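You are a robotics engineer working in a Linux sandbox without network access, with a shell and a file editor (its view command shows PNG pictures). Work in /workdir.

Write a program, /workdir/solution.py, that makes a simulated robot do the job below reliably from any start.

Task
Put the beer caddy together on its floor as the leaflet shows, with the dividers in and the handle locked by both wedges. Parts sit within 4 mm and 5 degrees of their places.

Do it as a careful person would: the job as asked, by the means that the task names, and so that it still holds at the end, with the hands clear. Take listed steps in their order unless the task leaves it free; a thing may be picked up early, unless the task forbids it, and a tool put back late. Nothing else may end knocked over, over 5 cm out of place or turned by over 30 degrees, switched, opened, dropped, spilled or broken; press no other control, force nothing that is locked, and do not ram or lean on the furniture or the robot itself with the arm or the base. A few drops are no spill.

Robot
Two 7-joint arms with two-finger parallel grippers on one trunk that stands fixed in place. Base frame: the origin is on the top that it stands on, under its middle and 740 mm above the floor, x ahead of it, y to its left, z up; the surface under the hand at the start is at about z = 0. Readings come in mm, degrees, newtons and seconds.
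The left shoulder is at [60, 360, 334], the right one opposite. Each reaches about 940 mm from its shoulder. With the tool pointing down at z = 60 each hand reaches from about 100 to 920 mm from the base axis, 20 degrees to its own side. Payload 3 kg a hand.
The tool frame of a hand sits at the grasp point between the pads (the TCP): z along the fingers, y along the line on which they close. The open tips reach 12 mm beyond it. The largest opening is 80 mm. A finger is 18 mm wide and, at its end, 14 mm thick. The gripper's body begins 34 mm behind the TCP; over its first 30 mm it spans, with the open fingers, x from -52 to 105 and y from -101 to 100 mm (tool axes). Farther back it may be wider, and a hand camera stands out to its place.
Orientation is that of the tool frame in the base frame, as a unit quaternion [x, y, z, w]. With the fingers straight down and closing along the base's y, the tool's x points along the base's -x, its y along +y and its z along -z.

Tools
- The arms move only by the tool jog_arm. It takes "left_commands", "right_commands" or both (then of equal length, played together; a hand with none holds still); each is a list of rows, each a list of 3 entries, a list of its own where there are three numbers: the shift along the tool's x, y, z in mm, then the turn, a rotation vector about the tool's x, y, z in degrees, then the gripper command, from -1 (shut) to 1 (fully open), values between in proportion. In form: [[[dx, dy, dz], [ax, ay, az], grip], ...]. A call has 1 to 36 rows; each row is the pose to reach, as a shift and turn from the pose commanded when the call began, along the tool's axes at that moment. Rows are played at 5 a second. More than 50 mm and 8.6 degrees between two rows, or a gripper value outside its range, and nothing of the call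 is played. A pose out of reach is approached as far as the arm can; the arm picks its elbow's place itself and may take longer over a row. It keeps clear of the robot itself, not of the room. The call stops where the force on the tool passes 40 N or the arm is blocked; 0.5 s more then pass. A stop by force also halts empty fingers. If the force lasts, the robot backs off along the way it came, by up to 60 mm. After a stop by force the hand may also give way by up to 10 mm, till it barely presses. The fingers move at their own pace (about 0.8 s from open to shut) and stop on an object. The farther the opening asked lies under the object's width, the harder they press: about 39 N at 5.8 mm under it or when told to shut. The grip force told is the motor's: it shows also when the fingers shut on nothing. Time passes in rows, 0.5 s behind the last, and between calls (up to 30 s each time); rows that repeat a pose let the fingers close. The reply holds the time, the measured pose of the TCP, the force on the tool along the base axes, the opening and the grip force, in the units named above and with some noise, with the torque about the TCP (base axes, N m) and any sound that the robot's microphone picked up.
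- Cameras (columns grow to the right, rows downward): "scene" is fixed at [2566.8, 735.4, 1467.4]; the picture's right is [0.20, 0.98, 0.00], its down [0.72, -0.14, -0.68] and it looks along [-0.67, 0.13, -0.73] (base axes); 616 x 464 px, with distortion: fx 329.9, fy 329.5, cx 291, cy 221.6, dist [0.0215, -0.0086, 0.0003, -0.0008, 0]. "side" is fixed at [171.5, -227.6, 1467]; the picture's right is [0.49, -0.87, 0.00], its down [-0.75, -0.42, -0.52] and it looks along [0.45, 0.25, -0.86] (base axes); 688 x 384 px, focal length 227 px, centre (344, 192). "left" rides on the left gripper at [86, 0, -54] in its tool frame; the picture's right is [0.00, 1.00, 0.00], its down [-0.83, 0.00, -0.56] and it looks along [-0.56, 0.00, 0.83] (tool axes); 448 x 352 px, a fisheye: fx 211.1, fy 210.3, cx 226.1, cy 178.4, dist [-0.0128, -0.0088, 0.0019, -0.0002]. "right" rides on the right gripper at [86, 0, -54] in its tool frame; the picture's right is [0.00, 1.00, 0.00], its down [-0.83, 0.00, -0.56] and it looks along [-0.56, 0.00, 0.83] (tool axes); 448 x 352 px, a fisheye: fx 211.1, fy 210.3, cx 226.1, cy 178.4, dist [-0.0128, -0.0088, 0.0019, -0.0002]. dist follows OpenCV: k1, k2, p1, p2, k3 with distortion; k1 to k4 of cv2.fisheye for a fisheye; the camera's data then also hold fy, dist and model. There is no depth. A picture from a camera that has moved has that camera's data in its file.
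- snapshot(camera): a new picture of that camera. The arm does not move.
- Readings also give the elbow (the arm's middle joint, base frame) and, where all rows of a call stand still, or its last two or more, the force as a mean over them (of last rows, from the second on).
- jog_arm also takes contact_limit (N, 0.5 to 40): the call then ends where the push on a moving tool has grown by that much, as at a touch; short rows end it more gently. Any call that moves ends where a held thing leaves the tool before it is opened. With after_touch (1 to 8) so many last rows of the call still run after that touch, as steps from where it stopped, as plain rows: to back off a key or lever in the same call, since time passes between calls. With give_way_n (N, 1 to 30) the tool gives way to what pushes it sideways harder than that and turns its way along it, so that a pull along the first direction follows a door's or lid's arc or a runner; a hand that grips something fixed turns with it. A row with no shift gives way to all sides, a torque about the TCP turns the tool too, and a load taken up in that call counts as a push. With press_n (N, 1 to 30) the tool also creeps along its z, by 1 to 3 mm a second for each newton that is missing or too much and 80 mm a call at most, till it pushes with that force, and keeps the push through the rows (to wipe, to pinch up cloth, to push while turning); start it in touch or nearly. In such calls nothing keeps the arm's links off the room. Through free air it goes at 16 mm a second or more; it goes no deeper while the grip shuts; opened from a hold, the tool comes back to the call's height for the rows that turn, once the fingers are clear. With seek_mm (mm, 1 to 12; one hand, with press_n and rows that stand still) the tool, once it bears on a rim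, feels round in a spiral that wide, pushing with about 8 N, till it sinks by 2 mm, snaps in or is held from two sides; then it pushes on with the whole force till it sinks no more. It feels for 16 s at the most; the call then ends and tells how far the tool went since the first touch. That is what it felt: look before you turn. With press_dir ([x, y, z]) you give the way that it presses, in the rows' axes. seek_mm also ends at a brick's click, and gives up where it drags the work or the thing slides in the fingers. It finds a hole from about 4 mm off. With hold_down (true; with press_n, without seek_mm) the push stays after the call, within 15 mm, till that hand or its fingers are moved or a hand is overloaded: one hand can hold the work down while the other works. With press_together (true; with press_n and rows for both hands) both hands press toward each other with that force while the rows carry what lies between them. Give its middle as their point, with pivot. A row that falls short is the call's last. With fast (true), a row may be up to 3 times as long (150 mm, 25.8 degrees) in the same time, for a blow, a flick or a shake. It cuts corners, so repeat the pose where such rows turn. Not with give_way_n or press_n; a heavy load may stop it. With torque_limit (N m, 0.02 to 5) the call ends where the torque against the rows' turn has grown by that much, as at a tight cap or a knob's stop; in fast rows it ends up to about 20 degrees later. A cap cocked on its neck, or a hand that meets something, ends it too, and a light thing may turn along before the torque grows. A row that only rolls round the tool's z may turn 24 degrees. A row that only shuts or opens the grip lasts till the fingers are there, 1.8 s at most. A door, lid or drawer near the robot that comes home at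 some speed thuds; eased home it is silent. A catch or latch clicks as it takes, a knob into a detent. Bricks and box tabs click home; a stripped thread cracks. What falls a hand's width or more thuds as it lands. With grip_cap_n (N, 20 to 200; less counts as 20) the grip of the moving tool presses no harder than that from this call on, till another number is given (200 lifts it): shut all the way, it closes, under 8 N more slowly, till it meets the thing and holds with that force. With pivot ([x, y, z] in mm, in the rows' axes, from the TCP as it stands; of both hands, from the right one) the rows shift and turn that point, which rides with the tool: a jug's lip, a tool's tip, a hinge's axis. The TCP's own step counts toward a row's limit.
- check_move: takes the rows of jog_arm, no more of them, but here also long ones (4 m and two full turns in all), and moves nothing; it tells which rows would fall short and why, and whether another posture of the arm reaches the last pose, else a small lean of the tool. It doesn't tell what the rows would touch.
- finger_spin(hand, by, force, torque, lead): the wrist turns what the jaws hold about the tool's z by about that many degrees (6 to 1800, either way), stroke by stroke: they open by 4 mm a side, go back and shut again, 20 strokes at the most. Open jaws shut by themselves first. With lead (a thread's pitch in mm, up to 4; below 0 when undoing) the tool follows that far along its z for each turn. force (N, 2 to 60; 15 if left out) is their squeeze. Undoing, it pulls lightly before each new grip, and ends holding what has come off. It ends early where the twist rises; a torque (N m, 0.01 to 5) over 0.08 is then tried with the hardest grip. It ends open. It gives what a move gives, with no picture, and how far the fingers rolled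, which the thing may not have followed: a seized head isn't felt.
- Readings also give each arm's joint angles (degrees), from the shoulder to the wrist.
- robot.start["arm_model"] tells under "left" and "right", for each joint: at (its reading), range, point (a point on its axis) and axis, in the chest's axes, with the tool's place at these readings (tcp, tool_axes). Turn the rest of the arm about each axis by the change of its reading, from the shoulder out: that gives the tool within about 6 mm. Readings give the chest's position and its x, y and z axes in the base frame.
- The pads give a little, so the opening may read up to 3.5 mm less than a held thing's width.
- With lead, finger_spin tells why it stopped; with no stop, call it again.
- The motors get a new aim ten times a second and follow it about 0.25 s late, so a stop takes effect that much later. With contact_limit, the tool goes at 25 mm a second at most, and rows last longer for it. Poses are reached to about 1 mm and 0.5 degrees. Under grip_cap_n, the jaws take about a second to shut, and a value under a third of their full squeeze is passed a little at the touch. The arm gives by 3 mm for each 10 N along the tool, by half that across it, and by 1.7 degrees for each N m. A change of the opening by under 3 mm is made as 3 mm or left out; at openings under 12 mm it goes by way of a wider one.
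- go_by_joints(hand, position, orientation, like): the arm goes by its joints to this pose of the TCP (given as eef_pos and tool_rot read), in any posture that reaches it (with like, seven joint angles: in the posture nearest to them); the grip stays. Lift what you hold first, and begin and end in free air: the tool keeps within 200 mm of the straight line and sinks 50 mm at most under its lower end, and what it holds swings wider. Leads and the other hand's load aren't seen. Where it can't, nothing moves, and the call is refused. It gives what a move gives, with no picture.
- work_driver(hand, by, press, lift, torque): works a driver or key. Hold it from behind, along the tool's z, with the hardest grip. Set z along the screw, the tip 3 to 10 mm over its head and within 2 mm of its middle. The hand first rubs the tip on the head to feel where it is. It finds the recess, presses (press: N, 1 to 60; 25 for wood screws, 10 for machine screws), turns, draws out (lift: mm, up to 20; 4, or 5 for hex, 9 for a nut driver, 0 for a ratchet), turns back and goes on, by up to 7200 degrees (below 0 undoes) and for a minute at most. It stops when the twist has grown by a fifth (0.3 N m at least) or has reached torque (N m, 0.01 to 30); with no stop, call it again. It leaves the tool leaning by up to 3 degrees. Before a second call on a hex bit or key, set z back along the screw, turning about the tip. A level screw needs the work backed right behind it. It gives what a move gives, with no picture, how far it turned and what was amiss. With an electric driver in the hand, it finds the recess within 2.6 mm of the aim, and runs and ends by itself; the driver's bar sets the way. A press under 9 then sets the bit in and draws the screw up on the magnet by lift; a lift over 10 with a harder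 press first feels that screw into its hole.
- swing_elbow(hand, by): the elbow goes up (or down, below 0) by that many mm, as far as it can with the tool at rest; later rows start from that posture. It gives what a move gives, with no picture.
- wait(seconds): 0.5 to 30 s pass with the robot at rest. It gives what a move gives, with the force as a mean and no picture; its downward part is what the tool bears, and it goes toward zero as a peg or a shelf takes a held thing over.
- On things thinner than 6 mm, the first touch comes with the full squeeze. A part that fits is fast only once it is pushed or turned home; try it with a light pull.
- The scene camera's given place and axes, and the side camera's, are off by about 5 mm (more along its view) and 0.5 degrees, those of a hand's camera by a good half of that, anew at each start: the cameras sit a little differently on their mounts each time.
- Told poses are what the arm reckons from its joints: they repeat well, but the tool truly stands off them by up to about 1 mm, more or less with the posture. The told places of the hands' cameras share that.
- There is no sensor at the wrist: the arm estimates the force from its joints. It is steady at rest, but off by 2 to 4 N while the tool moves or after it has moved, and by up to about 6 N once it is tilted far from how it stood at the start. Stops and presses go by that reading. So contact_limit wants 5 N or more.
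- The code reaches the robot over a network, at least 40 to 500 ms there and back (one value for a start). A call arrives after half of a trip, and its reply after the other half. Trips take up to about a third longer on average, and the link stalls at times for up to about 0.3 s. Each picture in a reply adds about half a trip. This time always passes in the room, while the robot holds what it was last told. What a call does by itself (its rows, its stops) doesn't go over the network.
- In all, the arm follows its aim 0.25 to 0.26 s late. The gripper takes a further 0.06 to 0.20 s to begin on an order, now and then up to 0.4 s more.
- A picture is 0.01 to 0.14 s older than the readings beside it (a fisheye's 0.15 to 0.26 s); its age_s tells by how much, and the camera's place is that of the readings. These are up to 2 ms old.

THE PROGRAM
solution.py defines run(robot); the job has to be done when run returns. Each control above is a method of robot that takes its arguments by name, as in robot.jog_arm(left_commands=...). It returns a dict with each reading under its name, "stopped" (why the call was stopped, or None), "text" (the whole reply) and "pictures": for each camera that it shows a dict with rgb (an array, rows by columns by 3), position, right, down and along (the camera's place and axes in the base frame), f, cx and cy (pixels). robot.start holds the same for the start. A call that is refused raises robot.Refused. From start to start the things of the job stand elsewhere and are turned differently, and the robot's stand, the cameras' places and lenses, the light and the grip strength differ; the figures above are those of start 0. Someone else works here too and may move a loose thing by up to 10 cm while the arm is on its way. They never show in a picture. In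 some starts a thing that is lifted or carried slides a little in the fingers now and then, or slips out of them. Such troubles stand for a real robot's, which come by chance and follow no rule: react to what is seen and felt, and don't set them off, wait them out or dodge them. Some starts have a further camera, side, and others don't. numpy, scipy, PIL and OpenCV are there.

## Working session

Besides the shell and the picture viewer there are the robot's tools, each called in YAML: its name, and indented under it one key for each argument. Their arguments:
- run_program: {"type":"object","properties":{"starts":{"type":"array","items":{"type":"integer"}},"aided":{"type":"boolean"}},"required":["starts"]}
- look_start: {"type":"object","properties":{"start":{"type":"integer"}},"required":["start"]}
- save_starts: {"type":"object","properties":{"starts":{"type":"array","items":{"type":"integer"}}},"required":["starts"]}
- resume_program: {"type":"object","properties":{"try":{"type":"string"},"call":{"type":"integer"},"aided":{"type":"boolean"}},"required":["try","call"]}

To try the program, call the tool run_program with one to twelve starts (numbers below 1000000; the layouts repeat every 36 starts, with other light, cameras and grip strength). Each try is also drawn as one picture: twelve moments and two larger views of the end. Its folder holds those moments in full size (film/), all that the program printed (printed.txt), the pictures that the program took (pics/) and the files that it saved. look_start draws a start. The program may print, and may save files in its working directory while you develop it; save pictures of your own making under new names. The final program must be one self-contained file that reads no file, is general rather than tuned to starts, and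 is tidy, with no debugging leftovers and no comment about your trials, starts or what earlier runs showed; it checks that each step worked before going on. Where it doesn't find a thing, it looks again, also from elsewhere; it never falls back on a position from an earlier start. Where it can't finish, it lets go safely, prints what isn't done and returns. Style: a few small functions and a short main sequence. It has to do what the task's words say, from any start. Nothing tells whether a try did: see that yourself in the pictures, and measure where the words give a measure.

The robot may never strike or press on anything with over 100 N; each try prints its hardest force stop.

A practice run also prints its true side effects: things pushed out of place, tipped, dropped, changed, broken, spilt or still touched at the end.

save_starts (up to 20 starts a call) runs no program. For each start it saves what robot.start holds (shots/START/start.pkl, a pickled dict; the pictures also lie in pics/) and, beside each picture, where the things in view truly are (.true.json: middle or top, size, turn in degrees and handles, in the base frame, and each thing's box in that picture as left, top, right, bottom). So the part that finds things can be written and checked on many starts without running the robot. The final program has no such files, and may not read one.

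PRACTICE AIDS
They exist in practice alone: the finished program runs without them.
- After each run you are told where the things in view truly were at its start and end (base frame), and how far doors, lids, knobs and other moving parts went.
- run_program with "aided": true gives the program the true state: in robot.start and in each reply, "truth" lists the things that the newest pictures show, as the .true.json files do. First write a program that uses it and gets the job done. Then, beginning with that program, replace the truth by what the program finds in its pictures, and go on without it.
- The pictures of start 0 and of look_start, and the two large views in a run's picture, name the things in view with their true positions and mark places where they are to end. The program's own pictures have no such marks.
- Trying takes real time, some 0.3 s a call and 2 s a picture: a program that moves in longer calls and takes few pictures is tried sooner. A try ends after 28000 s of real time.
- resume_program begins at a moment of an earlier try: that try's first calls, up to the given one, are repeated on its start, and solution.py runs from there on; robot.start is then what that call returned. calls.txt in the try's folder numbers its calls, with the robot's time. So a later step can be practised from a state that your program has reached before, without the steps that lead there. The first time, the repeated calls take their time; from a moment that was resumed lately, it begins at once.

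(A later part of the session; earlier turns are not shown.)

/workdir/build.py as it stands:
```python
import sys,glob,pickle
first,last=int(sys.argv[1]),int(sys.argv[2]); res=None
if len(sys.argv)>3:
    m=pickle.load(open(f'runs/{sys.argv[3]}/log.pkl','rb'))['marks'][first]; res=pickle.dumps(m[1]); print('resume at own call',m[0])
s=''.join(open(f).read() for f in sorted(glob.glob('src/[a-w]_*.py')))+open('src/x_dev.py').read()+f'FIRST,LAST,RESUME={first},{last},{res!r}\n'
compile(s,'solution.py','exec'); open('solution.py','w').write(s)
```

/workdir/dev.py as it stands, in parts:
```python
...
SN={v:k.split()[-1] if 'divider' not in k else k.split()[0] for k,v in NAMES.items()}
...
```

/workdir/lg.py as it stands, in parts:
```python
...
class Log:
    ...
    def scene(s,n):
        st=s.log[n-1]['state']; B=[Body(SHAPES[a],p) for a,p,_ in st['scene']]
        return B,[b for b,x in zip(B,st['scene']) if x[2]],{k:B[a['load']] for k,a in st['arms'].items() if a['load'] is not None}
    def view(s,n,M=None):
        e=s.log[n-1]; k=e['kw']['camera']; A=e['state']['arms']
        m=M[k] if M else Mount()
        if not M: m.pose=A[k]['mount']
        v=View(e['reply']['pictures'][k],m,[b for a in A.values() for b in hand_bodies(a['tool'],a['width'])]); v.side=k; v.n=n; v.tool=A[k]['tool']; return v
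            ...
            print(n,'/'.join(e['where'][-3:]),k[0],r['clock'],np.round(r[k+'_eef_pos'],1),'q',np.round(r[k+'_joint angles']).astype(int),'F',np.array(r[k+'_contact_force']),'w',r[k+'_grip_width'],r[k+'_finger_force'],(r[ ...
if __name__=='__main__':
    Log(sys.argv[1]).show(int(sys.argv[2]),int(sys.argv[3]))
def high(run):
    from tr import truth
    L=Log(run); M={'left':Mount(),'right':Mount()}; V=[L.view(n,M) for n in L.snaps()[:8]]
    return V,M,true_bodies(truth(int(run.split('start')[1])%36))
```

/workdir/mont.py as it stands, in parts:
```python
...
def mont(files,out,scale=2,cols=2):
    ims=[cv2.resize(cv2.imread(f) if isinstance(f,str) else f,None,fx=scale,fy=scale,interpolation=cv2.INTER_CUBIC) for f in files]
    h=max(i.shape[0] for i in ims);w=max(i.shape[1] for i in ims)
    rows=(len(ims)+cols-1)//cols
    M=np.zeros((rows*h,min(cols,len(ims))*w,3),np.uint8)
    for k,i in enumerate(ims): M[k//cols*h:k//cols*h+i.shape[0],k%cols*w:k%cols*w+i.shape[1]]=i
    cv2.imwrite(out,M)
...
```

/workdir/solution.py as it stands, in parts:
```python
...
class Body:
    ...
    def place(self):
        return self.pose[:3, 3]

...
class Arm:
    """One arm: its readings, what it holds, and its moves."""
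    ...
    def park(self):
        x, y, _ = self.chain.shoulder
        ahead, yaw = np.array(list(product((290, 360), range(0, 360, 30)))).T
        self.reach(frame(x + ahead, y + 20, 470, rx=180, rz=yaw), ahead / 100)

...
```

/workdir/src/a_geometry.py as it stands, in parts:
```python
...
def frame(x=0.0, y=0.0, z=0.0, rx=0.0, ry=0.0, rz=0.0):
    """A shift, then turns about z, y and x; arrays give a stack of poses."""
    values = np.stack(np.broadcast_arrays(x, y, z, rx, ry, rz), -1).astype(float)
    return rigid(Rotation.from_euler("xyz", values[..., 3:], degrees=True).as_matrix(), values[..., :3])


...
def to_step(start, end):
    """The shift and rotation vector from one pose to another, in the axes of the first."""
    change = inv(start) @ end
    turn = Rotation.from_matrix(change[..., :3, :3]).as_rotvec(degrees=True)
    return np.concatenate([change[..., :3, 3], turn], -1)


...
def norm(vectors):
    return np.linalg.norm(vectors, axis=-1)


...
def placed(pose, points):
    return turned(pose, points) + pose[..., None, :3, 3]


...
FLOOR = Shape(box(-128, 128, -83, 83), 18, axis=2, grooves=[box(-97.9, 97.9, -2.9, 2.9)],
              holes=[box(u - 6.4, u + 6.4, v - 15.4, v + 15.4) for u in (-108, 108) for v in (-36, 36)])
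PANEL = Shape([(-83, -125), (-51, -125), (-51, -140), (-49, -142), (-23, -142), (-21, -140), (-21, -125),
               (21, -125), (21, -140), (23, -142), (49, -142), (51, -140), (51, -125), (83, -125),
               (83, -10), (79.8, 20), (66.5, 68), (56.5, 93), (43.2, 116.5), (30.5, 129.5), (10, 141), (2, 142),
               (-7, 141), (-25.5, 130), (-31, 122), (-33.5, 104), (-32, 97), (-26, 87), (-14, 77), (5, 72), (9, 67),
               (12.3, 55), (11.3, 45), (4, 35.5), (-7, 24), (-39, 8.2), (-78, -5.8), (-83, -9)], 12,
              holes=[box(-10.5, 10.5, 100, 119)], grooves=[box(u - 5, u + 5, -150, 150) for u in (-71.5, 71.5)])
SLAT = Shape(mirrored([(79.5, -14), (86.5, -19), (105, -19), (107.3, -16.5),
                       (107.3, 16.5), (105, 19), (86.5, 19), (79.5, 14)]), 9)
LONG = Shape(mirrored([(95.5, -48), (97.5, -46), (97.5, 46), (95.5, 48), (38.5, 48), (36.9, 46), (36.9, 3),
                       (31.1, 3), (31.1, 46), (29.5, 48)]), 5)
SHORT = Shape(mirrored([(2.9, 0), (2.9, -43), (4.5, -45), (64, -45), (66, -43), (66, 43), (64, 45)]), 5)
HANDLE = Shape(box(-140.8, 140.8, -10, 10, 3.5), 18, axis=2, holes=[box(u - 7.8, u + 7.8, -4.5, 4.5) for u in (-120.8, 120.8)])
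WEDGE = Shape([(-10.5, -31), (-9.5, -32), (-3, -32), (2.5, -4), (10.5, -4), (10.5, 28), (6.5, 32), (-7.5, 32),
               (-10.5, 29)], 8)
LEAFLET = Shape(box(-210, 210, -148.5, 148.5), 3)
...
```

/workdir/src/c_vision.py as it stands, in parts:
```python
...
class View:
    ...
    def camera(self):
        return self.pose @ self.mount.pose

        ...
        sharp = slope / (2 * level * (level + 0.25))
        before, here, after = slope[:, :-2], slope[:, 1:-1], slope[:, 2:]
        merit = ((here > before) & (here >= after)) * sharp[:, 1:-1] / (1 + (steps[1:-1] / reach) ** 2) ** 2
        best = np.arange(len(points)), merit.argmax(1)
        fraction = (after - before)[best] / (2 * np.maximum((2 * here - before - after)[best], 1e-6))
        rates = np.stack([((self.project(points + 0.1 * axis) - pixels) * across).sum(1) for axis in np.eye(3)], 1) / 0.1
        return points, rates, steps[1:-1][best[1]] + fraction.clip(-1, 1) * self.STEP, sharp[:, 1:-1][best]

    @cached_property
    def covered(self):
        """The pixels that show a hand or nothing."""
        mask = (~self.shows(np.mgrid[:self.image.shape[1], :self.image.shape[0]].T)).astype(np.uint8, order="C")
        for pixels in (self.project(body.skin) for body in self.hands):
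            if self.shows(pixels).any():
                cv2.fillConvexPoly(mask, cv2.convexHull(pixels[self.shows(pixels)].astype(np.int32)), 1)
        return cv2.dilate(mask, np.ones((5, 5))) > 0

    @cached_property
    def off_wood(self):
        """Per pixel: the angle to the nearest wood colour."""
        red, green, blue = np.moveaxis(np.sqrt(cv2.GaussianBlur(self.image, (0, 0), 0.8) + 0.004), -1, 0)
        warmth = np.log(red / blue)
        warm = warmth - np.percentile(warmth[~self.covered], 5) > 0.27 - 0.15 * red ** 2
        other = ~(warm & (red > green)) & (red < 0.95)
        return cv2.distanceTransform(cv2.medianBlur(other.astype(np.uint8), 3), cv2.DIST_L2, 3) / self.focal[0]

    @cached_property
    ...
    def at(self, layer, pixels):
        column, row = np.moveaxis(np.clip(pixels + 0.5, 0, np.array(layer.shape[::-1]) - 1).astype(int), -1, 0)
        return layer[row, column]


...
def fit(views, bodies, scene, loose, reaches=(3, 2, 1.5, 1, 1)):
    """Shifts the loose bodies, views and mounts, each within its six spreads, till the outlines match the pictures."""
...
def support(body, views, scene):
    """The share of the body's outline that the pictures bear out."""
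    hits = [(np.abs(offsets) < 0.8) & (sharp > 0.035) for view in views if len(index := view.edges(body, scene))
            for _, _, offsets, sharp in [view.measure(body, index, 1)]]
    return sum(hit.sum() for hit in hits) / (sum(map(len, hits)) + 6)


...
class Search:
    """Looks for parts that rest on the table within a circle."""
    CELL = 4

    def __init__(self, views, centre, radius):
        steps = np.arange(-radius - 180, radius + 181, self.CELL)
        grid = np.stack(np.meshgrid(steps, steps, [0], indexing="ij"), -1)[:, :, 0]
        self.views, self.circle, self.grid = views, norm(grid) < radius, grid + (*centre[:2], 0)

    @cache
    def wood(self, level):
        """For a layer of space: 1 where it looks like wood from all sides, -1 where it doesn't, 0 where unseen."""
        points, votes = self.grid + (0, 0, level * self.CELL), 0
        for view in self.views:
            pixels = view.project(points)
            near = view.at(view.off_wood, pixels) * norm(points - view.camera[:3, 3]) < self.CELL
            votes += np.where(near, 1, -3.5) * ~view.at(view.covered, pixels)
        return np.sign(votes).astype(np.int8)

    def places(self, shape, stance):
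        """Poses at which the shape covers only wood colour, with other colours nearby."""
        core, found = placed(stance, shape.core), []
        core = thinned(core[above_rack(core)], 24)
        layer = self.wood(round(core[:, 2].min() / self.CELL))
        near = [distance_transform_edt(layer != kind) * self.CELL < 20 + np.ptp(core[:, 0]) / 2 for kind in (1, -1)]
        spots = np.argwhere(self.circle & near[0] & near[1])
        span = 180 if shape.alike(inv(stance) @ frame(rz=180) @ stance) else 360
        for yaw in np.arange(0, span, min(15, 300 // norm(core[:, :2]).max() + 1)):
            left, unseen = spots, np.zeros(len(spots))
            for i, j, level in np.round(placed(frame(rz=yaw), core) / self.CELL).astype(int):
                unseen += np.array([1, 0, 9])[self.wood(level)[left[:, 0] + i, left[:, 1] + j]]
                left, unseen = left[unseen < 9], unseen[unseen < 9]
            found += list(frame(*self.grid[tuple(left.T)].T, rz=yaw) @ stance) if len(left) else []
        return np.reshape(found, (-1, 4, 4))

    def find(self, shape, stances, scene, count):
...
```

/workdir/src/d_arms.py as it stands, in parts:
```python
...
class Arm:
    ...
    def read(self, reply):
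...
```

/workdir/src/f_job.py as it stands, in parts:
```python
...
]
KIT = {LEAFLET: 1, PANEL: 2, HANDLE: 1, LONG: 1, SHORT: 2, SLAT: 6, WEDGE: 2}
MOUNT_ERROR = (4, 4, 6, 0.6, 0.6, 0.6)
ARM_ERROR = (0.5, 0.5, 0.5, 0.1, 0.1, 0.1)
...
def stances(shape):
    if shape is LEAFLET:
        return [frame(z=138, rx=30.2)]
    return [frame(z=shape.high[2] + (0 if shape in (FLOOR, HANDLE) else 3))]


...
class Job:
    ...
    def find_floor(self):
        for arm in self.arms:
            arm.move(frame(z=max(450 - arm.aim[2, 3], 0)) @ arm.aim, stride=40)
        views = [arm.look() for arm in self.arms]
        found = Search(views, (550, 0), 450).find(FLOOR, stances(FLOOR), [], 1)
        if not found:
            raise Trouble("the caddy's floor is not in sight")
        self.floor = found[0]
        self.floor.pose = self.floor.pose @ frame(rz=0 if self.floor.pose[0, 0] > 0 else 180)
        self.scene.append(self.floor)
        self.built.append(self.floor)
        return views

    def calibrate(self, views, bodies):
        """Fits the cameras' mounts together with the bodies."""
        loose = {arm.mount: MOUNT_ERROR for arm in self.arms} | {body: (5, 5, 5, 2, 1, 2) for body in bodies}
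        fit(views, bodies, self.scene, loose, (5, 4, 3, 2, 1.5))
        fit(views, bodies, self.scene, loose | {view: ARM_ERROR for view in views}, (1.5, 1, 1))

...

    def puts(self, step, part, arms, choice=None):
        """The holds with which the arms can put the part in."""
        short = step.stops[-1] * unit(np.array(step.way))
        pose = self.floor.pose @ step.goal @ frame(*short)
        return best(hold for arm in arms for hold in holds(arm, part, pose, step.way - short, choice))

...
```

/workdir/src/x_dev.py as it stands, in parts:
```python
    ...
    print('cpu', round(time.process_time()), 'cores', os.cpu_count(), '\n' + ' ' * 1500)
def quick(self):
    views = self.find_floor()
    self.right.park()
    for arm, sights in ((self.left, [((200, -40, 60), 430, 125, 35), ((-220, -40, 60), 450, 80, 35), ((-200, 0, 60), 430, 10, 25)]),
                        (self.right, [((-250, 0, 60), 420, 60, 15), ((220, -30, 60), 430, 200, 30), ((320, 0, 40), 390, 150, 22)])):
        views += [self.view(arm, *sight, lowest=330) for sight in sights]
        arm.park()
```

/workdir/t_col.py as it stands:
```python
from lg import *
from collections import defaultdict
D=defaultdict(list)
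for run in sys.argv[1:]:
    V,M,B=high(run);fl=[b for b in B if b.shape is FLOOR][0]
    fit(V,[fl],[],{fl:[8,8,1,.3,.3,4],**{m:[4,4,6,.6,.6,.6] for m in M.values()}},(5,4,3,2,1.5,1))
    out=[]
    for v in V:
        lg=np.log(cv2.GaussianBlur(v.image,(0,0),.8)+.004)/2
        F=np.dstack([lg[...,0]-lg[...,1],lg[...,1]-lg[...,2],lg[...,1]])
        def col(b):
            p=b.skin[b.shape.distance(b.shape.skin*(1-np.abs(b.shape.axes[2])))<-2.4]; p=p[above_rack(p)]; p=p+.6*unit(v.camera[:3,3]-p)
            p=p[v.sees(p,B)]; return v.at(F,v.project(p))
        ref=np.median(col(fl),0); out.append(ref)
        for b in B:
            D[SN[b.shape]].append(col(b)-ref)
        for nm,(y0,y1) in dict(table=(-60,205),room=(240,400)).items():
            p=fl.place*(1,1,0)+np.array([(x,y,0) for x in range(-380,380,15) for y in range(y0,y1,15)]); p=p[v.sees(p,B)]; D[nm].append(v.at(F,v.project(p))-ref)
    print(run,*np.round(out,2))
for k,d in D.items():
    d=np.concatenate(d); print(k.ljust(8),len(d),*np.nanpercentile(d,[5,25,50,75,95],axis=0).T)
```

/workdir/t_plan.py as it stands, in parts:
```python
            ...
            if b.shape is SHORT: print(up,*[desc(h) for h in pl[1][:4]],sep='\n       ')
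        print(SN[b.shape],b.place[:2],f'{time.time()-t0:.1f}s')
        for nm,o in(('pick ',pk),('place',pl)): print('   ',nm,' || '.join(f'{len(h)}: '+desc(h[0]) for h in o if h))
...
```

```bash
cd /workdir && sed -i 's/np.array(layer.shape\[::-1\]) - 1).astype(int), -1, 0)/np.array(layer.shape[1::-1]) - 1).astype(int), -1, 0)/' src/c_vision.py && python t_col.py 009_start2 010_start6 010_start18 010_start21 010_start28 2>&1| cut -c1-220
```

```text
Traceback (most recent call last):
  File "/workdir/t_col.py", line 16, in <module>
    D[SN[b.shape]].append(col(b)-ref)
                          ~~~^^^
  File "/workdir/t_col.py", line 12, in col
    p=b.skin[b.shape.distance(b.shape.skin*(1-np.abs(b.shape.axes[2])))<-2.4]; p=p[above_rack(p)]; p=p+.6*unit(v.camera[:3,3]-p)
                                                                                   ~~~~~~~~~~^^^
  File "/workdir/src/c_vision.py", line 116, in above_rack
    return (heights > min(heights.max() / 2, 33)) | (heights.min() > 10)
                          ~~~~~~~~~~~^^
ValueError: zero-size array to reduction operation maximum which has no identity
```

```bash
cd /workdir && sed -i 's/<-2.4\]/<-1.4]/' t_col.py && python t_col.py 009_start2 010_start6 010_start18 010_start21 010_start28 2>&1| cut -c1-220
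```

```text
Traceback (most recent call last):
  File "/workdir/t_col.py", line 16, in <module>
    D[SN[b.shape]].append(col(b)-ref)
                          ~~~^^^
  File "/workdir/t_col.py", line 12, in col
    p=b.skin[b.shape.distance(b.shape.skin*(1-np.abs(b.shape.axes[2])))<-1.4]; p=p[above_rack(p)]; p=p+.6*unit(v.camera[:3,3]-p)
                                                                                   ~~~~~~~~~~^^^
  File "/workdir/src/c_vision.py", line 116, in above_rack
    return (heights > min(heights.max() / 2, 33)) | (heights.min() > 10)
                          ~~~~~~~~~~~^^
ValueError: zero-size array to reduction operation maximum which has no identity
```

```bash
cd /workdir && sed -i 's/<-1.4\]/<-1.2]/; s/p=p\[above_rack(p)\];/p=p if len(p) else placed(b.pose,np.array([(x,y,z) for x in(-5,0,5) for y in(-4,4) for z in(8,16,24)]));p=p[above_rack(p)];/' t_col.py && python t_col.py 009_start2 010_start6 010_start18 010_start21 010_start28 2>&1| cut -c1-220
```

```text
009_start2 [ 0.15  0.15 -0.67] [ 0.12  0.13 -0.63] [ 0.15  0.14 -0.63] [ 0.14  0.14 -0.32] [ 0.15  0.14 -0.3 ] [ 0.12  0.12 -0.41] [ 0.12  0.13 -0.66] [ 0.12  0.13 -0.75]
010_start6 [ 0.2   0.24 -0.66] [ 0.2  0.2 -0.3] [ 0.18  0.21 -0.49] [ 0.18  0.22 -0.35] [ 0.19  0.22 -0.4 ] [ 0.21  0.21 -0.36] [ 0.21  0.2  -0.41] [ 0.21  0.22 -0.54]
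010_start18 [ 0.13  0.12 -0.77] [ 0.12  0.12 -0.69] [ 0.13  0.12 -0.71] [ 0.12  0.1  -0.34] [ 0.12  0.1  -0.44] [ 0.12  0.11 -0.4 ] [ 0.11  0.11 -0.58] [ 0.12  0.11 -0.63]
010_start21 [ 0.19  0.2  -0.71] [ 0.21  0.2  -0.49] [ 0.18  0.17 -0.49] [ 0.19  0.18 -0.38] [ 0.19  0.18 -0.38] [ 0.21  0.21 -0.44] [ 0.21  0.2  -0.43] [ 0.21  0.2  -0.54]
010_start28 [ 0.12  0.11 -0.82] [ 0.2   0.13 -0.54] [ 0.12  0.1  -0.88] [ 0.1   0.11 -0.39] [ 0.1  0.1 -0.5] [ 0.21  0.13 -0.44] [ 0.22  0.14 -0.72] [ 0.22  0.14 -0.71]
floor    5573 [-0.03 -0.01  0.    0.01  0.04] [-0.03 -0.01  0.    0.01  0.04] [-0.21 -0.05  0.    0.04  0.11]
leaflet  243 [-0.11 -0.11 -0.1  -0.09 -0.08] [-0.19 -0.18 -0.17 -0.16 -0.15] [-0.13 -0.05  0.01  0.09  0.16]
panel    5017 [-0.05 -0.01  0.    0.03  0.06] [-0.07 -0.02  0.    0.05  0.1 ] [-0.83 -0.48 -0.25 -0.12  0.02]
bar      567 [-0.11 -0.09 -0.08 -0.07 -0.05] [-0.12 -0.1  -0.09 -0.08 -0.07] [0.08 0.18 0.23 0.26 0.32]
long     1057 [0.13 0.22 0.28 0.31 0.34] [-0.02  0.05  0.1   0.14  0.18] [-1.29 -1.14 -1.   -0.88 -0.71]
short    1817 [0.07 0.21 0.25 0.29 0.39] [-0.09 -0.03  0.    0.04  0.09] [-1.37 -0.88 -0.65 -0.31 -0.1 ]
slat     3161 [-0.06 -0.03 -0.01  0.02  0.06] [-0.12 -0.07 -0.04  0.02  0.09] [-0.97 -0.73 -0.5  -0.28  0.15]
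wedge    139 [-0.17 -0.09  0.01  0.17  0.28] [-0.09 -0.04 -0.01  0.04  0.11] [-1.53 -1.32 -1.19 -1.05 -0.86]
table    15490 [-0.21 -0.17 -0.14 -0.08 -0.01] [-0.31 -0.28 -0.22 -0.14 -0.04] [-1.41 -0.9  -0.56 -0.33 -0.16]
room     13894 [-0.11 -0.06 -0.03 -0.01  0.03] [-0.32 -0.24 -0.18 -0.13 -0.07] [-1.75 -1.51 -1.26 -1.09 -0.92]
```

```bash
cd /workdir && python - <<'E'
import re
s=open('src/c_vision.py').read()
s=s.replace('''    """Looks for parts that rest on the table within a circle."""
    CELL = 4

    def __init__(self, views, centre, radius):
        steps = np.arange(-radius - 180, radius + 181, self.CELL)
        grid = np.stack(np.meshgrid(steps, steps, [0], indexing="ij"), -1)[:, :, 0]
        self.views, self.circle, self.grid = views, norm(grid) < radius, grid + (*centre[:2], 0)
''','''    """Looks for parts that rest on the table, so far along x and y from a centre."""
    CELL = 4

    def __init__(self, views, centre, reach):
        steps = [np.arange(-half - 180, half + 181, self.CELL) for half in reach]
        grid = np.stack(np.meshgrid(*steps, [0], indexing="ij"), -1)[:, :, 0]
        self.views, self.area, self.grid = views, (np.abs(grid[..., :2]) < reach).all(2), grid + (*centre[:2], 0)
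''').replace('self.circle','self.area')
s=s.replace('''        warmth = np.log(red / blue)
        warm = warmth - np.percentile(warmth[~self.covered], 5) > 0.27 - 0.15 * red ** 2
        other = ~(warm & (red > green)) & (red < 0.95)
''','''        warmth = np.log(red / blue)
        warm = warmth - np.percentile(warmth[~self.covered], 5) > 0.22 - 0.1 * red ** 2
        other = ~(warm & (red > green)) & (red < 0.95)
''')
open('src/c_vision.py','w').write(s)
E
cat > t_search.py <<'E'
from lg import *
def err(b,B):
    t=min((x for x in B if x.shape is b.shape),key=lambda x:norm(x.place-b.place),default=b); e=to_step(t.pose,b.pose)
    if abs(e[5])>90 and b.shape not in(PANEL,WEDGE,LEAFLET): e=to_step(t.pose,b.pose@frame(rz=180))
    return f'({norm(e[:3]):.1f} {norm(e[3:]):.1f})'+('!!!' if norm(e[:3])>(12 if b.shape is LEAFLET else 3.5) or norm(e[3:])>8 else '')
if __name__=='__main__':
  for run in sys.argv[1:]:
    V,M,B=high(run); scene=[]; print('=====',run)
    def go(S,sh,n):
        t0=time.time(); print(SN[sh],end=' ')
        F=S.find(sh,stances(sh),scene,n); print(f'{time.time()-t0:.1f}s',*[err(b,B) for b in F],'MISSING'*(n-len(F))); scene.extend(F); return F
    fl,=go(Search(V[:2],(550,-100),(330,400)),FLOOR,1)
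    fit(V,[fl],[],{fl:[8,8,1,.3,.3,4],**{m:[4,4,6,.6,.6,.6] for m in M.values()}},(5,4,3,2,1.5,1))
    S=Search(V,fl.place+(10,-45,0),(400,260))
    for sh,n in((LEAFLET,1),(PANEL,2),(HANDLE,1),(SLAT,6),(LONG,1),(SHORT,2),(WEDGE,2)): go(S,sh,n)
E
(python t_search.py 009_start2 010_start6 010_start18 > tmp/a.txt &  python t_search.py 010_start21 010_start28 > tmp/b.txt; wait); cat tmp/a.txt tmp/b.txt | cut -c1-250
```

```text
===== 009_start2
floor [0.78 0.78 0.74] 1.0s (0.9 0.5) 
leaflet [0.97] 9.3s (4.1 1.0) 
panel [0.86] [0.82 0.82 0.82] 3.2s (0.7 0.1) (0.7 0.4) 
bar [0.99] 1.2s (1.1 1.1) 
slat [0.96 0.77] [0.92 0.77] [0.92 0.77] [0.92 0.77 0.77] [0.77 0.77 0.77] [0.93] 5.5s (1.2 0.2) (0.3 2.2) (0.4 1.1) (1.4 0.7) (0.2 1.0) (2.1 0.9) 
long [0.49 0.48 0.48] 2.6s MISSING
short [0.92] [0.54 0.45 0.37] 3.8s (1.7 2.0) MISSING
wedge [0.75 0.74 0.65] [0.32 0.   0.  ] 5.2s (218.2 43.5)!!! MISSING
===== 010_start6
floor [0.89] 0.2s (4.7 0.4)!!! 
leaflet [0.81 0.8  0.8 ] 1.5s (5.8 1.0) 
panel [0.72 0.72 0.72] [0.68 0.68 0.68] 2.6s (1.0 0.4) (5.0 1.8)!!! 
bar [0.98] 0.5s (4.8 0.5)!!! 
slat [0.92] [0.95] [0.96] [0.91] [0.88] [0.91] 2.6s (2.0 0.3) (4.0 0.3)!!! (3.1 0.5) (2.1 0.7) (1.9 0.4) (1.5 0.7) 
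long [0.75 0.75 0.75] 1.0s (1.1 0.8) 
short [0.91] [0.89] 1.1s (3.4 1.4) (8.6 2.3)!!! 
wedge [0.33 0.18 0.  ] 4.4s MISSINGMISSING
===== 010_start18
floor [0.65 0.65 0.65] 1.6s (6.1 0.9)!!! 
leaflet [0.92 0.63 0.63] 2.5s (0.0 0.0) 
panel [0.84 0.83 0.83] [0.77 0.77 0.76] 2.8s (5.5 0.5)!!! (7.7 0.6)!!! 
bar [0.98] 0.6s (3.4 0.8) 
slat [0.93 0.72] [0.89 0.72] [0.92 0.72] [0.9  0.72 0.72] [0.72 0.72 0.72] [0.89] 4.4s (1.8 0.3) (5.3 1.2)!!! (5.7 1.4)!!! (2.0 0.6) (4.3 1.1)!!! (1.5 0.8) 
long [0.71 0.65 0.31] 1.2s (1.8 1.7) 
short [0.93] [0.41 0.4  0.4 ] 1.9s (4.5 2.5)!!! MISSING
wedge [0.63 0.62 0.49] [0.49 0.47 0.47] 4.5s (221.2 42.5)!!! MISSING
===== 010_start21
floor [0.88] 0.3s (4.1 0.6)!!! 
leaflet [0.93 0.65 0.65] 2.9s (3.5 0.9) 
panel [0.73 0.73 0.69] [0.69 0.69 0.69] 3.2s (4.9 0.5)!!! (5.3 0.2)!!! 
bar [0.98] 0.8s (3.5 0.8) 
slat [0.92] [0.93] [0.93] [0.94] [0.93] [0.89] 3.5s (4.8 0.6)!!! (1.4 1.1) (1.8 1.2) (4.9 0.9)!!! (2.3 0.6) (5.5 1.6)!!! 
long [0.79 0.78 0.32] 1.4s (2.5 0.5) 
short [0.91] [0.83 0.82 0.33] 2.0s (5.2 1.1)!!! (3.0 1.1) 
wedge [0. 0. 0.] 5.0s MISSINGMISSING
===== 010_start28
floor [0.76 0.76 0.76] 0.7s (5.8 0.6)!!! 
leaflet [0.93] 6.2s (5.9 0.6) 
panel [0.81 0.8  0.8 ] [0.68 0.68 0.68] 3.9s (2.1 0.6) (1.3 0.5) 
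bar [0.95] 1.2s (1.2 0.4) 
slat [0.85 0.75] [0.87 0.75] [0.86 0.75] [0.88 0.76 0.75] [0.9  0.76 0.76] [0.76 0.76 0.75] 6.3s (7.7 1.3)!!! (8.0 1.2)!!! (2.0 1.5) (2.3 1.4) (8.5 1.7)!!! (1.8 1.0) 
long [0.64 0.56 0.53] 3.0s (372.5 3.0)!!! 
short [0.91] [0.35 0.34 0.32] 4.3s (2.4 2.8) MISSING
wedge [0.44 0.35 0.34] 4.9s MISSINGMISSING
```

```bash
cd /workdir && python - <<'E'
s=open('src/c_vision.py').read()
a=s.index('    @cached_property\n    def off_wood'); b=s.index('    @cached_property\n    def grain')
s=s[:a]+'''    @cached_property
    def off_wood(self):
        """Per pixel: the angle to the nearest colour of any wood, and of dark red wood."""
        red, green, blue = np.moveaxis(np.log(cv2.GaussianBlur(self.image, (0, 0), 0.8) + 0.004) / 2, -1, 0)
        grey = ~self.covered & (red - blue <= np.percentile((red - blue)[~self.covered], 15))
        ruddy, yellow = (tint - np.median(tint[grey]) for tint in (red - green, green - blue))
        warm = (ruddy + yellow > 0.2 - 0.1 * np.exp(2 * red)) & (ruddy > 0)
        masks = (warm | (red > -0.05), warm & (ruddy > 0.1 + 0.45 * yellow))
        return [cv2.distanceTransform(cv2.medianBlur(np.uint8(~mask), 3), cv2.DIST_L2, 3) / self.focal[0] for mask in masks]

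'''+s[b:]
s=s.replace('def wood(self, level):','def wood(self, level, dark):').replace('view.at(view.off_wood, pixels)','view.at(view.off_wood[dark], pixels)')
s=s.replace("core, found = placed(stance, shape.core), []","core, found, dark = placed(stance, shape.core), [], shape in (LONG, SHORT, WEDGE)")
s=s.replace("self.wood(round(core[:, 2].min() / self.CELL))","self.wood(round(core[:, 2].min() / self.CELL), dark)").replace("self.wood(level)[","self.wood(level, dark)[")
open('src/c_vision.py','w').write(s)
E
cat > t_m2.py <<'E'
from lg import *
ims=[]
for run,idx in (('009_start2',(3,7)),('010_start6',(3,6)),('010_start18',(3,5,7)),('010_start21',(4,)),('010_start28',(2,3,5,7))):
    V,M,B=high(run)
    for i in idx:
        v=V[i]; im=np.sqrt(v.image[...,::-1])*255; im[v.off_wood[0]>0]*=(1,.3,.3); im[v.off_wood[1]==0]=(0,0,255); im[v.covered]=0; ims.append(im.astype(np.uint8)[:300])
mont(ims,'tmp/m.png',.9,4)
E
python t_m2.py
```

```text
(no output)
```

View /workdir/tmp/m.png

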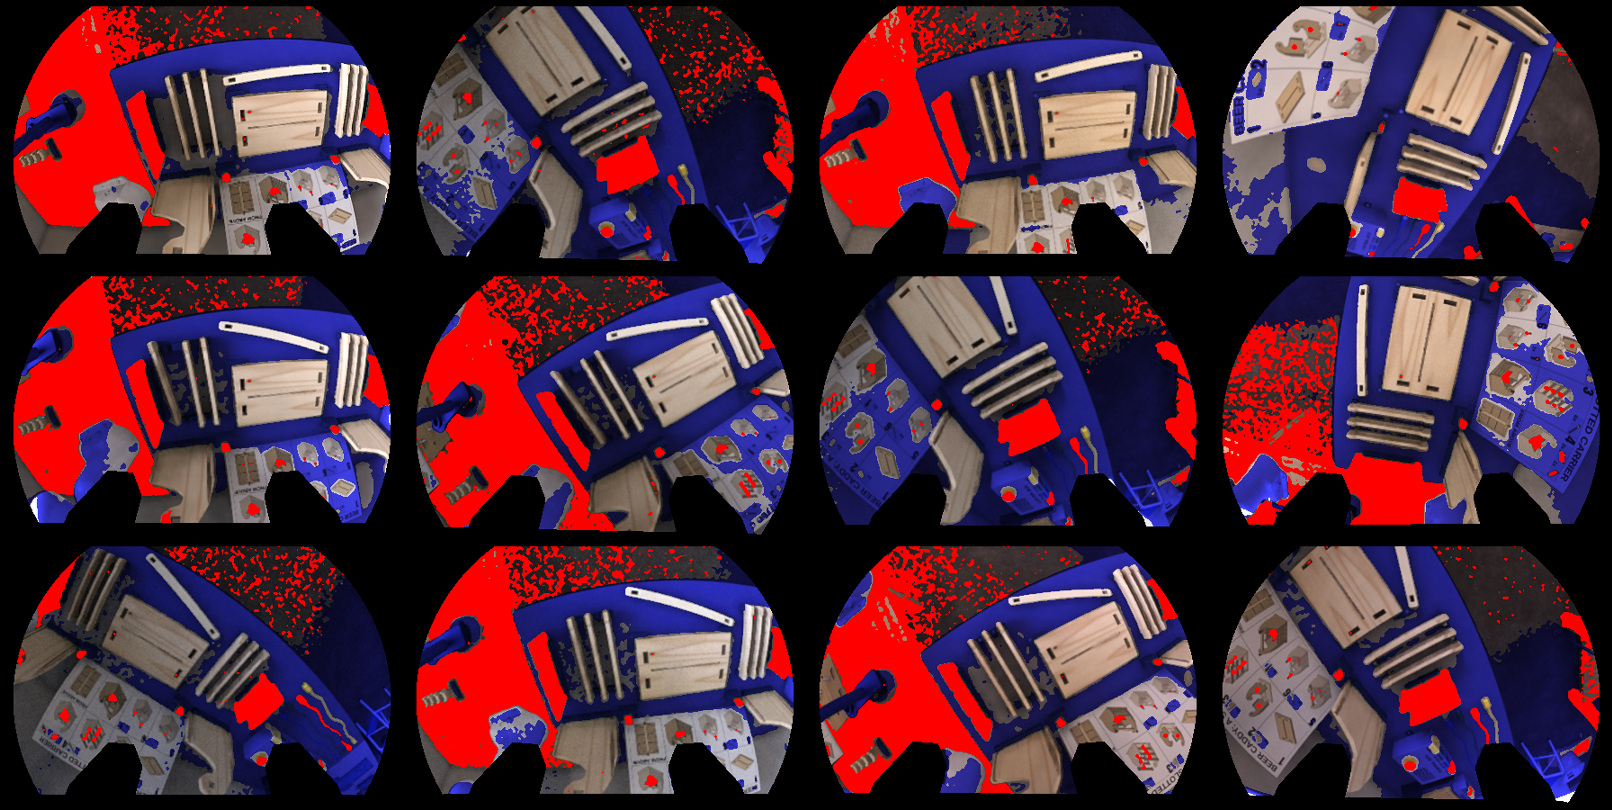

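```bash
cd /workdir && python - <<'E'
s=open('src/c_vision.py').read()
s=s.replace('''            near = view.at(view.off_wood[dark], pixels) * norm(points - view.camera[:3, 3]) < self.CELL
            votes += np.where(near, 1, -3.5) * ~view.at(view.covered, pixels)
''','''            near = [view.at(off, pixels) * norm(points - view.camera[:3, 3]) < self.CELL for off in view.off_wood]
            votes += np.select([near[dark], near[0]], [1, -1.2], -3.5) * ~view.at(view.covered, pixels)
''')
open('src/c_vision.py','w').write(s)
s=open('t_search.py').read()
s=s.replace('''    for sh,n in((LEAFLET,1),(PANEL,2),(HANDLE,1),(SLAT,6),(LONG,1),(SHORT,2),(WEDGE,2)): go(S,sh,n)
''','''    for sh,n in((LEAFLET,1),(PANEL,2)): go(S,sh,n)
    bb=[b for b in scene if b.shape is not LEAFLET]
    fit(V,bb,scene,{**{b:[8,8,.3,.3 if b is fl else 2,.1,4] for b in bb},**{m:[4,4,6,.6,.6,.6] for m in M.values()}},(5,4,3,2,1.5,1,1)); print(*[err(b,B) for b in bb])
    S=Search(V,fl.place+(10,-45,0),(400,260))
    for sh,n in((HANDLE,1),(SLAT,6),(LONG,1),(SHORT,2),(WEDGE,2)): go(S,sh,n)
''')
open('t_search.py','w').write(s)
E
(python t_search.py 009_start2 010_start6 010_start18 > tmp/a.txt &  python t_search.py 010_start21 010_start28 > tmp/b.txt; wait); cat tmp/a.txt tmp/b.txt | cut -c1-250
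```

```text
===== 009_start2
floor [0.78 0.78 0.74] 1.0s (0.9 0.5) 
leaflet [0.97] 10.5s (4.1 1.0) 
panel [0.86] [0.82 0.82 0.82] 3.5s (0.7 0.1) (0.7 0.4) 
(1.0 0.2) (0.4 0.0) (0.8 0.4)
bar [0.98] 1.2s (1.3 1.0) 
slat [0.95 0.77] [0.92 0.77] [0.92 0.77] [0.92 0.77 0.77] [0.78 0.78 0.77] [0.93] 6.0s (1.3 0.2) (0.4 2.0) (0.7 0.8) (1.5 0.4) (0.1 0.8) (2.1 0.7) 
long [0.83 0.83 0.83] 1.4s (0.3 0.3) 
short [0.91] [0.92] 0.9s (1.1 2.0) (1.2 0.2) 
wedge [0.85 0.53 0.52] [0.53 0.52 0.52] 1.9s (264.8 161.2)!!! MISSING
===== 010_start6
floor [0.89] 0.2s (4.7 0.4)!!! 
leaflet [0.81 0.8  0.8 ] 1.8s (5.8 1.0) 
panel [0.72 0.72 0.72] [0.68 0.68 0.68] 4.7s (1.0 0.4) (5.0 1.8)!!! 
(3.1 0.2) (1.2 0.2) (4.7 1.6)!!!
bar [0.98] 1.0s (4.1 0.4)!!! 
slat [0.91] [0.94] [0.91] [0.96] [0.9] [0.94] 4.0s (1.0 0.2) (3.3 0.7) (0.8 0.3) (2.3 0.4) (0.5 0.6) (1.2 0.6) 
long [0.77 0.77 0.77] 1.5s (1.0 1.1) 
short [0.92] [0.9] 0.9s (2.8 1.2) (8.5 2.3)!!! 
wedge [0.67 0.63 0.52] [0.52 0.39 0.35] 2.4s (2.1 178.4)!!! MISSING
===== 010_start18
floor [0.65 0.65 0.65] 1.5s (6.1 0.9)!!! 
leaflet [0.92 0.63 0.63] 3.2s (0.0 0.0) 
panel [0.84 0.83 0.83] [0.77 0.77 0.76] 4.7s (5.5 0.5)!!! (7.7 0.6)!!! 
(4.2 0.2)!!! (5.1 0.4)!!! (7.0 0.5)!!!
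bar [0.98] 0.9s (3.7 0.4)!!! 
slat [0.93 0.72] [0.91 0.72] [0.89 0.72] [0.9  0.73 0.72] [0.73 0.72 0.72] [0.88] 5.1s (2.1 0.2) (6.1 1.6)!!! (6.1 1.3)!!! (2.5 0.4) (3.9 1.0)!!! (2.4 0.8) 
long [0.74 0.69 0.69] 1.8s (0.9 1.6) 
short [0.94] [0.84 0.54 0.52] 2.1s (4.7 2.7)!!! (4.2 1.7)!!! 
wedge [0.7  0.66 0.65] [0.67 0.66 0.56] 1.8s (182.1 166.1)!!! (179.8 154.1)!!! 
===== 010_start21
floor [0.88] 0.4s (4.1 0.6)!!! 
leaflet [0.93 0.65 0.65] 3.8s (3.5 0.9) 
panel [0.73 0.73 0.69] [0.69 0.69 0.69] 4.6s (4.9 0.5)!!! (5.3 0.2)!!! 
(3.9 0.1)!!! (5.1 0.5)!!! (5.0 0.2)!!!
bar [0.98] 0.9s (4.0 0.7)!!! 
slat [0.91] [0.94] [0.93] [0.91] [0.93] [0.88] 4.1s (5.2 0.6)!!! (2.1 0.9) (2.7 1.1) (5.5 0.8)!!! (2.9 0.3) (6.0 1.7)!!! 
long [0.82 0.81 0.81] 1.5s (3.4 0.6) 
short [0.91] [0.88] 0.9s (5.7 1.7)!!! (2.9 1.6) 
wedge [0.82 0.77 0.61] [0.77 0.61 0.53] 2.1s (226.1 162.0)!!! (296.8 166.4)!!! 
===== 010_start28
floor [0.76 0.76 0.76] 0.9s (5.8 0.6)!!! 
leaflet [0.93] 6.8s (5.9 0.6) 
panel [0.81 0.8  0.8 ] [0.68 0.68 0.68] 5.9s (2.1 0.6) (1.3 0.5) 
(2.0 0.3) (1.7 0.4) (1.3 0.6)
bar [0.95] 1.8s (1.3 0.4) 
slat [0.89 0.74] [0.89 0.74] [0.88 0.74] [0.91 0.74 0.74] [0.88 0.74 0.74] [0.74 0.74 0.74] 8.5s (5.7 1.2)!!! (6.1 1.5)!!! (1.8 1.3) (2.0 1.0) (6.4 1.7)!!! (2.0 0.6) 
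long [0.67 0.66 0.66] 1.6s (8.9 1.2)!!! 
short [0.9] [0.93] 1.2s (1.8 2.3) (2.1 1.1) 
wedge [0.71 0.56 0.52] [0.52 0.37 0.31] 2.4s (262.1 19.6)!!! MISSING
```

```bash
cd /workdir && cat > t_sl.py <<'E'
from lg import *
for run in sys.argv[1:]:
    V,M,B=high(run); bb=[b for b in B if b.shape not in(LEAFLET,WEDGE)]
    fit(V,[b for b in bb if b.shape in (FLOOR,PANEL,HANDLE)],B,{m:[4,4,6,.6,.6,.6] for m in M.values()},(5,4,3,2,1.5,1))
    fit(V,bb,B,{m:[4,4,6,.6,.6,.6] for m in M.values()},(3,2,1.5,1,1))
    print(run,*[to_step(np.eye(4),m.pose) for m in M.values()],np.round([support(b,V,B) for b in bb],2))
    fit(V,bb,B,{v:[3,3,3,.5,.5,.5] for v in V},(3,2,1.5,1,1))
    for v in V: print('   ',v.side,to_step(v.told,v.pose))
    print(np.round([support(b,V,B) for b in bb],2))
E
python t_sl.py 010_start6 010_start18 010_start28; grep -h -A16 -i "truly\|true" runs/010_start6/*.txt | head -30; ls runs/010_start6
```

```text
010_start6 [ 3.32 -1.32  1.78  0.09 -0.38 -0.19] [-0.69  3.47 -2.48  0.15  0.26 -0.06] [0.95 0.78 0.59 0.96 0.69 0.82 0.6  0.92 0.93 0.95 0.83 0.81 0.8 ]
    left [-1.91  1.56  0.68  0.18  0.23  0.05]
    right [ 1.71 -1.35  0.59 -0.25 -0.04 -0.2 ]
    left [ 0.53 -0.03  0.83  0.07 -0.19  0.05]
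    left [-0.77 -0.87  1.01 -0.18  0.17  0.01]
    left [-2.02 -0.98 -0.05 -0.17  0.32 -0.06]
    right [ 1.05 -1.02  1.42 -0.24 -0.18 -0.09]
    right [ 1.28  0.11  0.69  0.04  0.09 -0.25]
    right [ 2.09  0.29  1.21  0.08 -0.32 -0.06]
[0.99 0.78 0.77 0.97 0.74 0.93 0.88 0.95 0.96 0.96 0.92 0.92 0.9 ]
010_start18 [ 3.58  1.22  2.71  0.27  0.03 -0.02] [-2.36  2.42  4.02 -0.13  0.23  0.23] [0.91 0.78 0.81 0.95 0.66 0.89 0.79 0.88 0.91 0.93 0.71 0.89 0.91]
    left [-1.56  1.78 -0.58  0.16  0.3   0.07]
    right [-0.64  0.76 -0.07  0.04  0.06 -0.07]
    left [-1.21  0.35 -0.67  0.08  0.12  0.07]
    left [-1.08  0.45  0.56  0.05  0.1  -0.02]
    left [-1.79  0.61  1.07 -0.05  0.39 -0.04]
    right [ 1.61  0.89  1.32  0.02 -0.14  0.06]
    right [ 0.41 -0.72 -0.07  0.06  0.03 -0.02]
    right [ 0.65  2.45  0.54  0.27 -0.24  0.22]
[0.98 0.8  0.84 0.98 0.79 0.94 0.9  0.92 0.94 0.95 0.73 0.92 0.92]
010_start28 [ 2.05 -0.24 -0.92  0.26 -0.18 -0.12] [ 0.06  1.36 -7.01 -0.31  0.05  0.14] [0.84 0.69 0.77 0.86 0.55 0.83 0.84 0.84 0.81 0.83 0.66 0.87 0.91]
    left [ 0.29 -1.68 -1.38 -0.18  0.31  0.09]
    right [ 0.05  0.76  0.03  0.05 -0.01 -0.04]
    left [-0.76 -0.66 -1.11  0.    0.18 -0.07]
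    left [-0.07  0.31  0.16  0.03  0.   -0.01]
    left [-1.59  0.78 -0.27 -0.24  0.08 -0.14]
    right [-1.39  0.45  1.    0.31  0.06  0.07]
    right [ 0.66  0.97 -0.19  0.07 -0.13 -0.09]
    right [-1.01  1.87 -0.91  0.22  0.17  0.09]
[0.99 0.78 0.82 0.98 0.62 0.94 0.93 0.94 0.96 0.97 0.77 0.93 0.95]
calls.txt
film
film.png
log.pkl
pics
printed.txt
solution.py
```

```bash
cd /workdir && python - <<'E'
s=open('src/f_job.py').read()
a=s.index('    def calibrate(self'); b=s.index('    def puts(self')
s=s[:a]+'''    def calibrate(self, views):
        """Fits the cameras' mounts together with the parts."""
        bodies = [body for body in self.scene if body.shape is not LEAFLET]
        loose = {arm.mount: MOUNT_ERROR for arm in self.arms} | {body: (5, 5, 2, 2, 0.3, 2) for body in bodies}
        self.floor.pose = frame(*self.floor.place[:2], rz=to_step(np.eye(4), self.floor.pose)[5]) @ stances(FLOOR)[0]
        loose[self.floor] = (8, 8, 0.1, 0.02, 0.02, 2)
        fit(views, bodies, self.scene, loose, (5, 4, 3, 2, 1.5))
        fit(views, bodies, self.scene, loose | {view: ARM_ERROR for view in views}, (1.5, 1, 1))

    def search(self, views, shapes):
        """Adds to the scene what it still lacks of these shapes."""
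        search = Search(views, self.floor.place + (10, -45, 0), (400, 260))
        for shape in shapes:
            lacking = KIT[shape] - sum(body.shape is shape for body in self.scene)
            self.scene += search.find(shape, stances(shape), self.scene, lacking) if lacking else []

    def tour(self, sights, lowest):
        views = []
        for arm in self.arms:
            views += [self.view(arm, *sight, lowest) for sight in sights[arm.side]]
            arm.park()
        return views

    def survey(self):
        views = self.find_floor()
        self.right.park()
        for sights, lowest, shapes in ((FROM_ABOVE, 330, (LEAFLET, PANEL)), (FROM_NEAR, 130, KIT)):
            views += self.tour(sights, lowest)
            self.calibrate(views)
            self.search(views, shapes)
        self.calibrate(views)

'''+s[b:]
s=s.replace("Search(views, (550, 0), 450)","Search(views, (550, -50), (330, 450))")
s=s.replace("KIT = {LEAFLET: 1, PANEL: 2, HANDLE: 1, LONG: 1, SHORT: 2, SLAT: 6, WEDGE: 2}",'''KIT = {LEAFLET: 1, PANEL: 2, HANDLE: 1, SLAT: 6, LONG: 1, SHORT: 2, WEDGE: 2}
FROM_ABOVE = {"left": [((200, -40, 60), 430, 125, 35), ((-220, -40, 60), 450, 80, 35), ((-200, 0, 60), 430, 10, 25)],
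              "right": [((-250, 0, 60), 420, 60, 15), ((220, -30, 60), 430, 200, 30), ((320, 0, 40), 390, 150, 22)]}
FROM_NEAR = {"left": [((x, -30, 0), 250, side, 30) for x, side in ((-60, 20), (0, 90), (60, 160))],
             "right": [((x, -30, 0), 250, side, 30) for x, side in ((0, 270), (60, 180), (-40, 90))]}''')
open('src/f_job.py','w').write(s)
s=open('src/x_dev.py').read()
s=s[:s.index('def quick')]
open('src/x_dev.py','w').write(s)
E
python build.py 0 0; cat >> solution.py <<'E'
_look=Arm.look
def look2(self):
    _look(self); self.robot.wait(seconds=1); return _look(self)
Arm.look=look2
E
```

```text
(no output)
```

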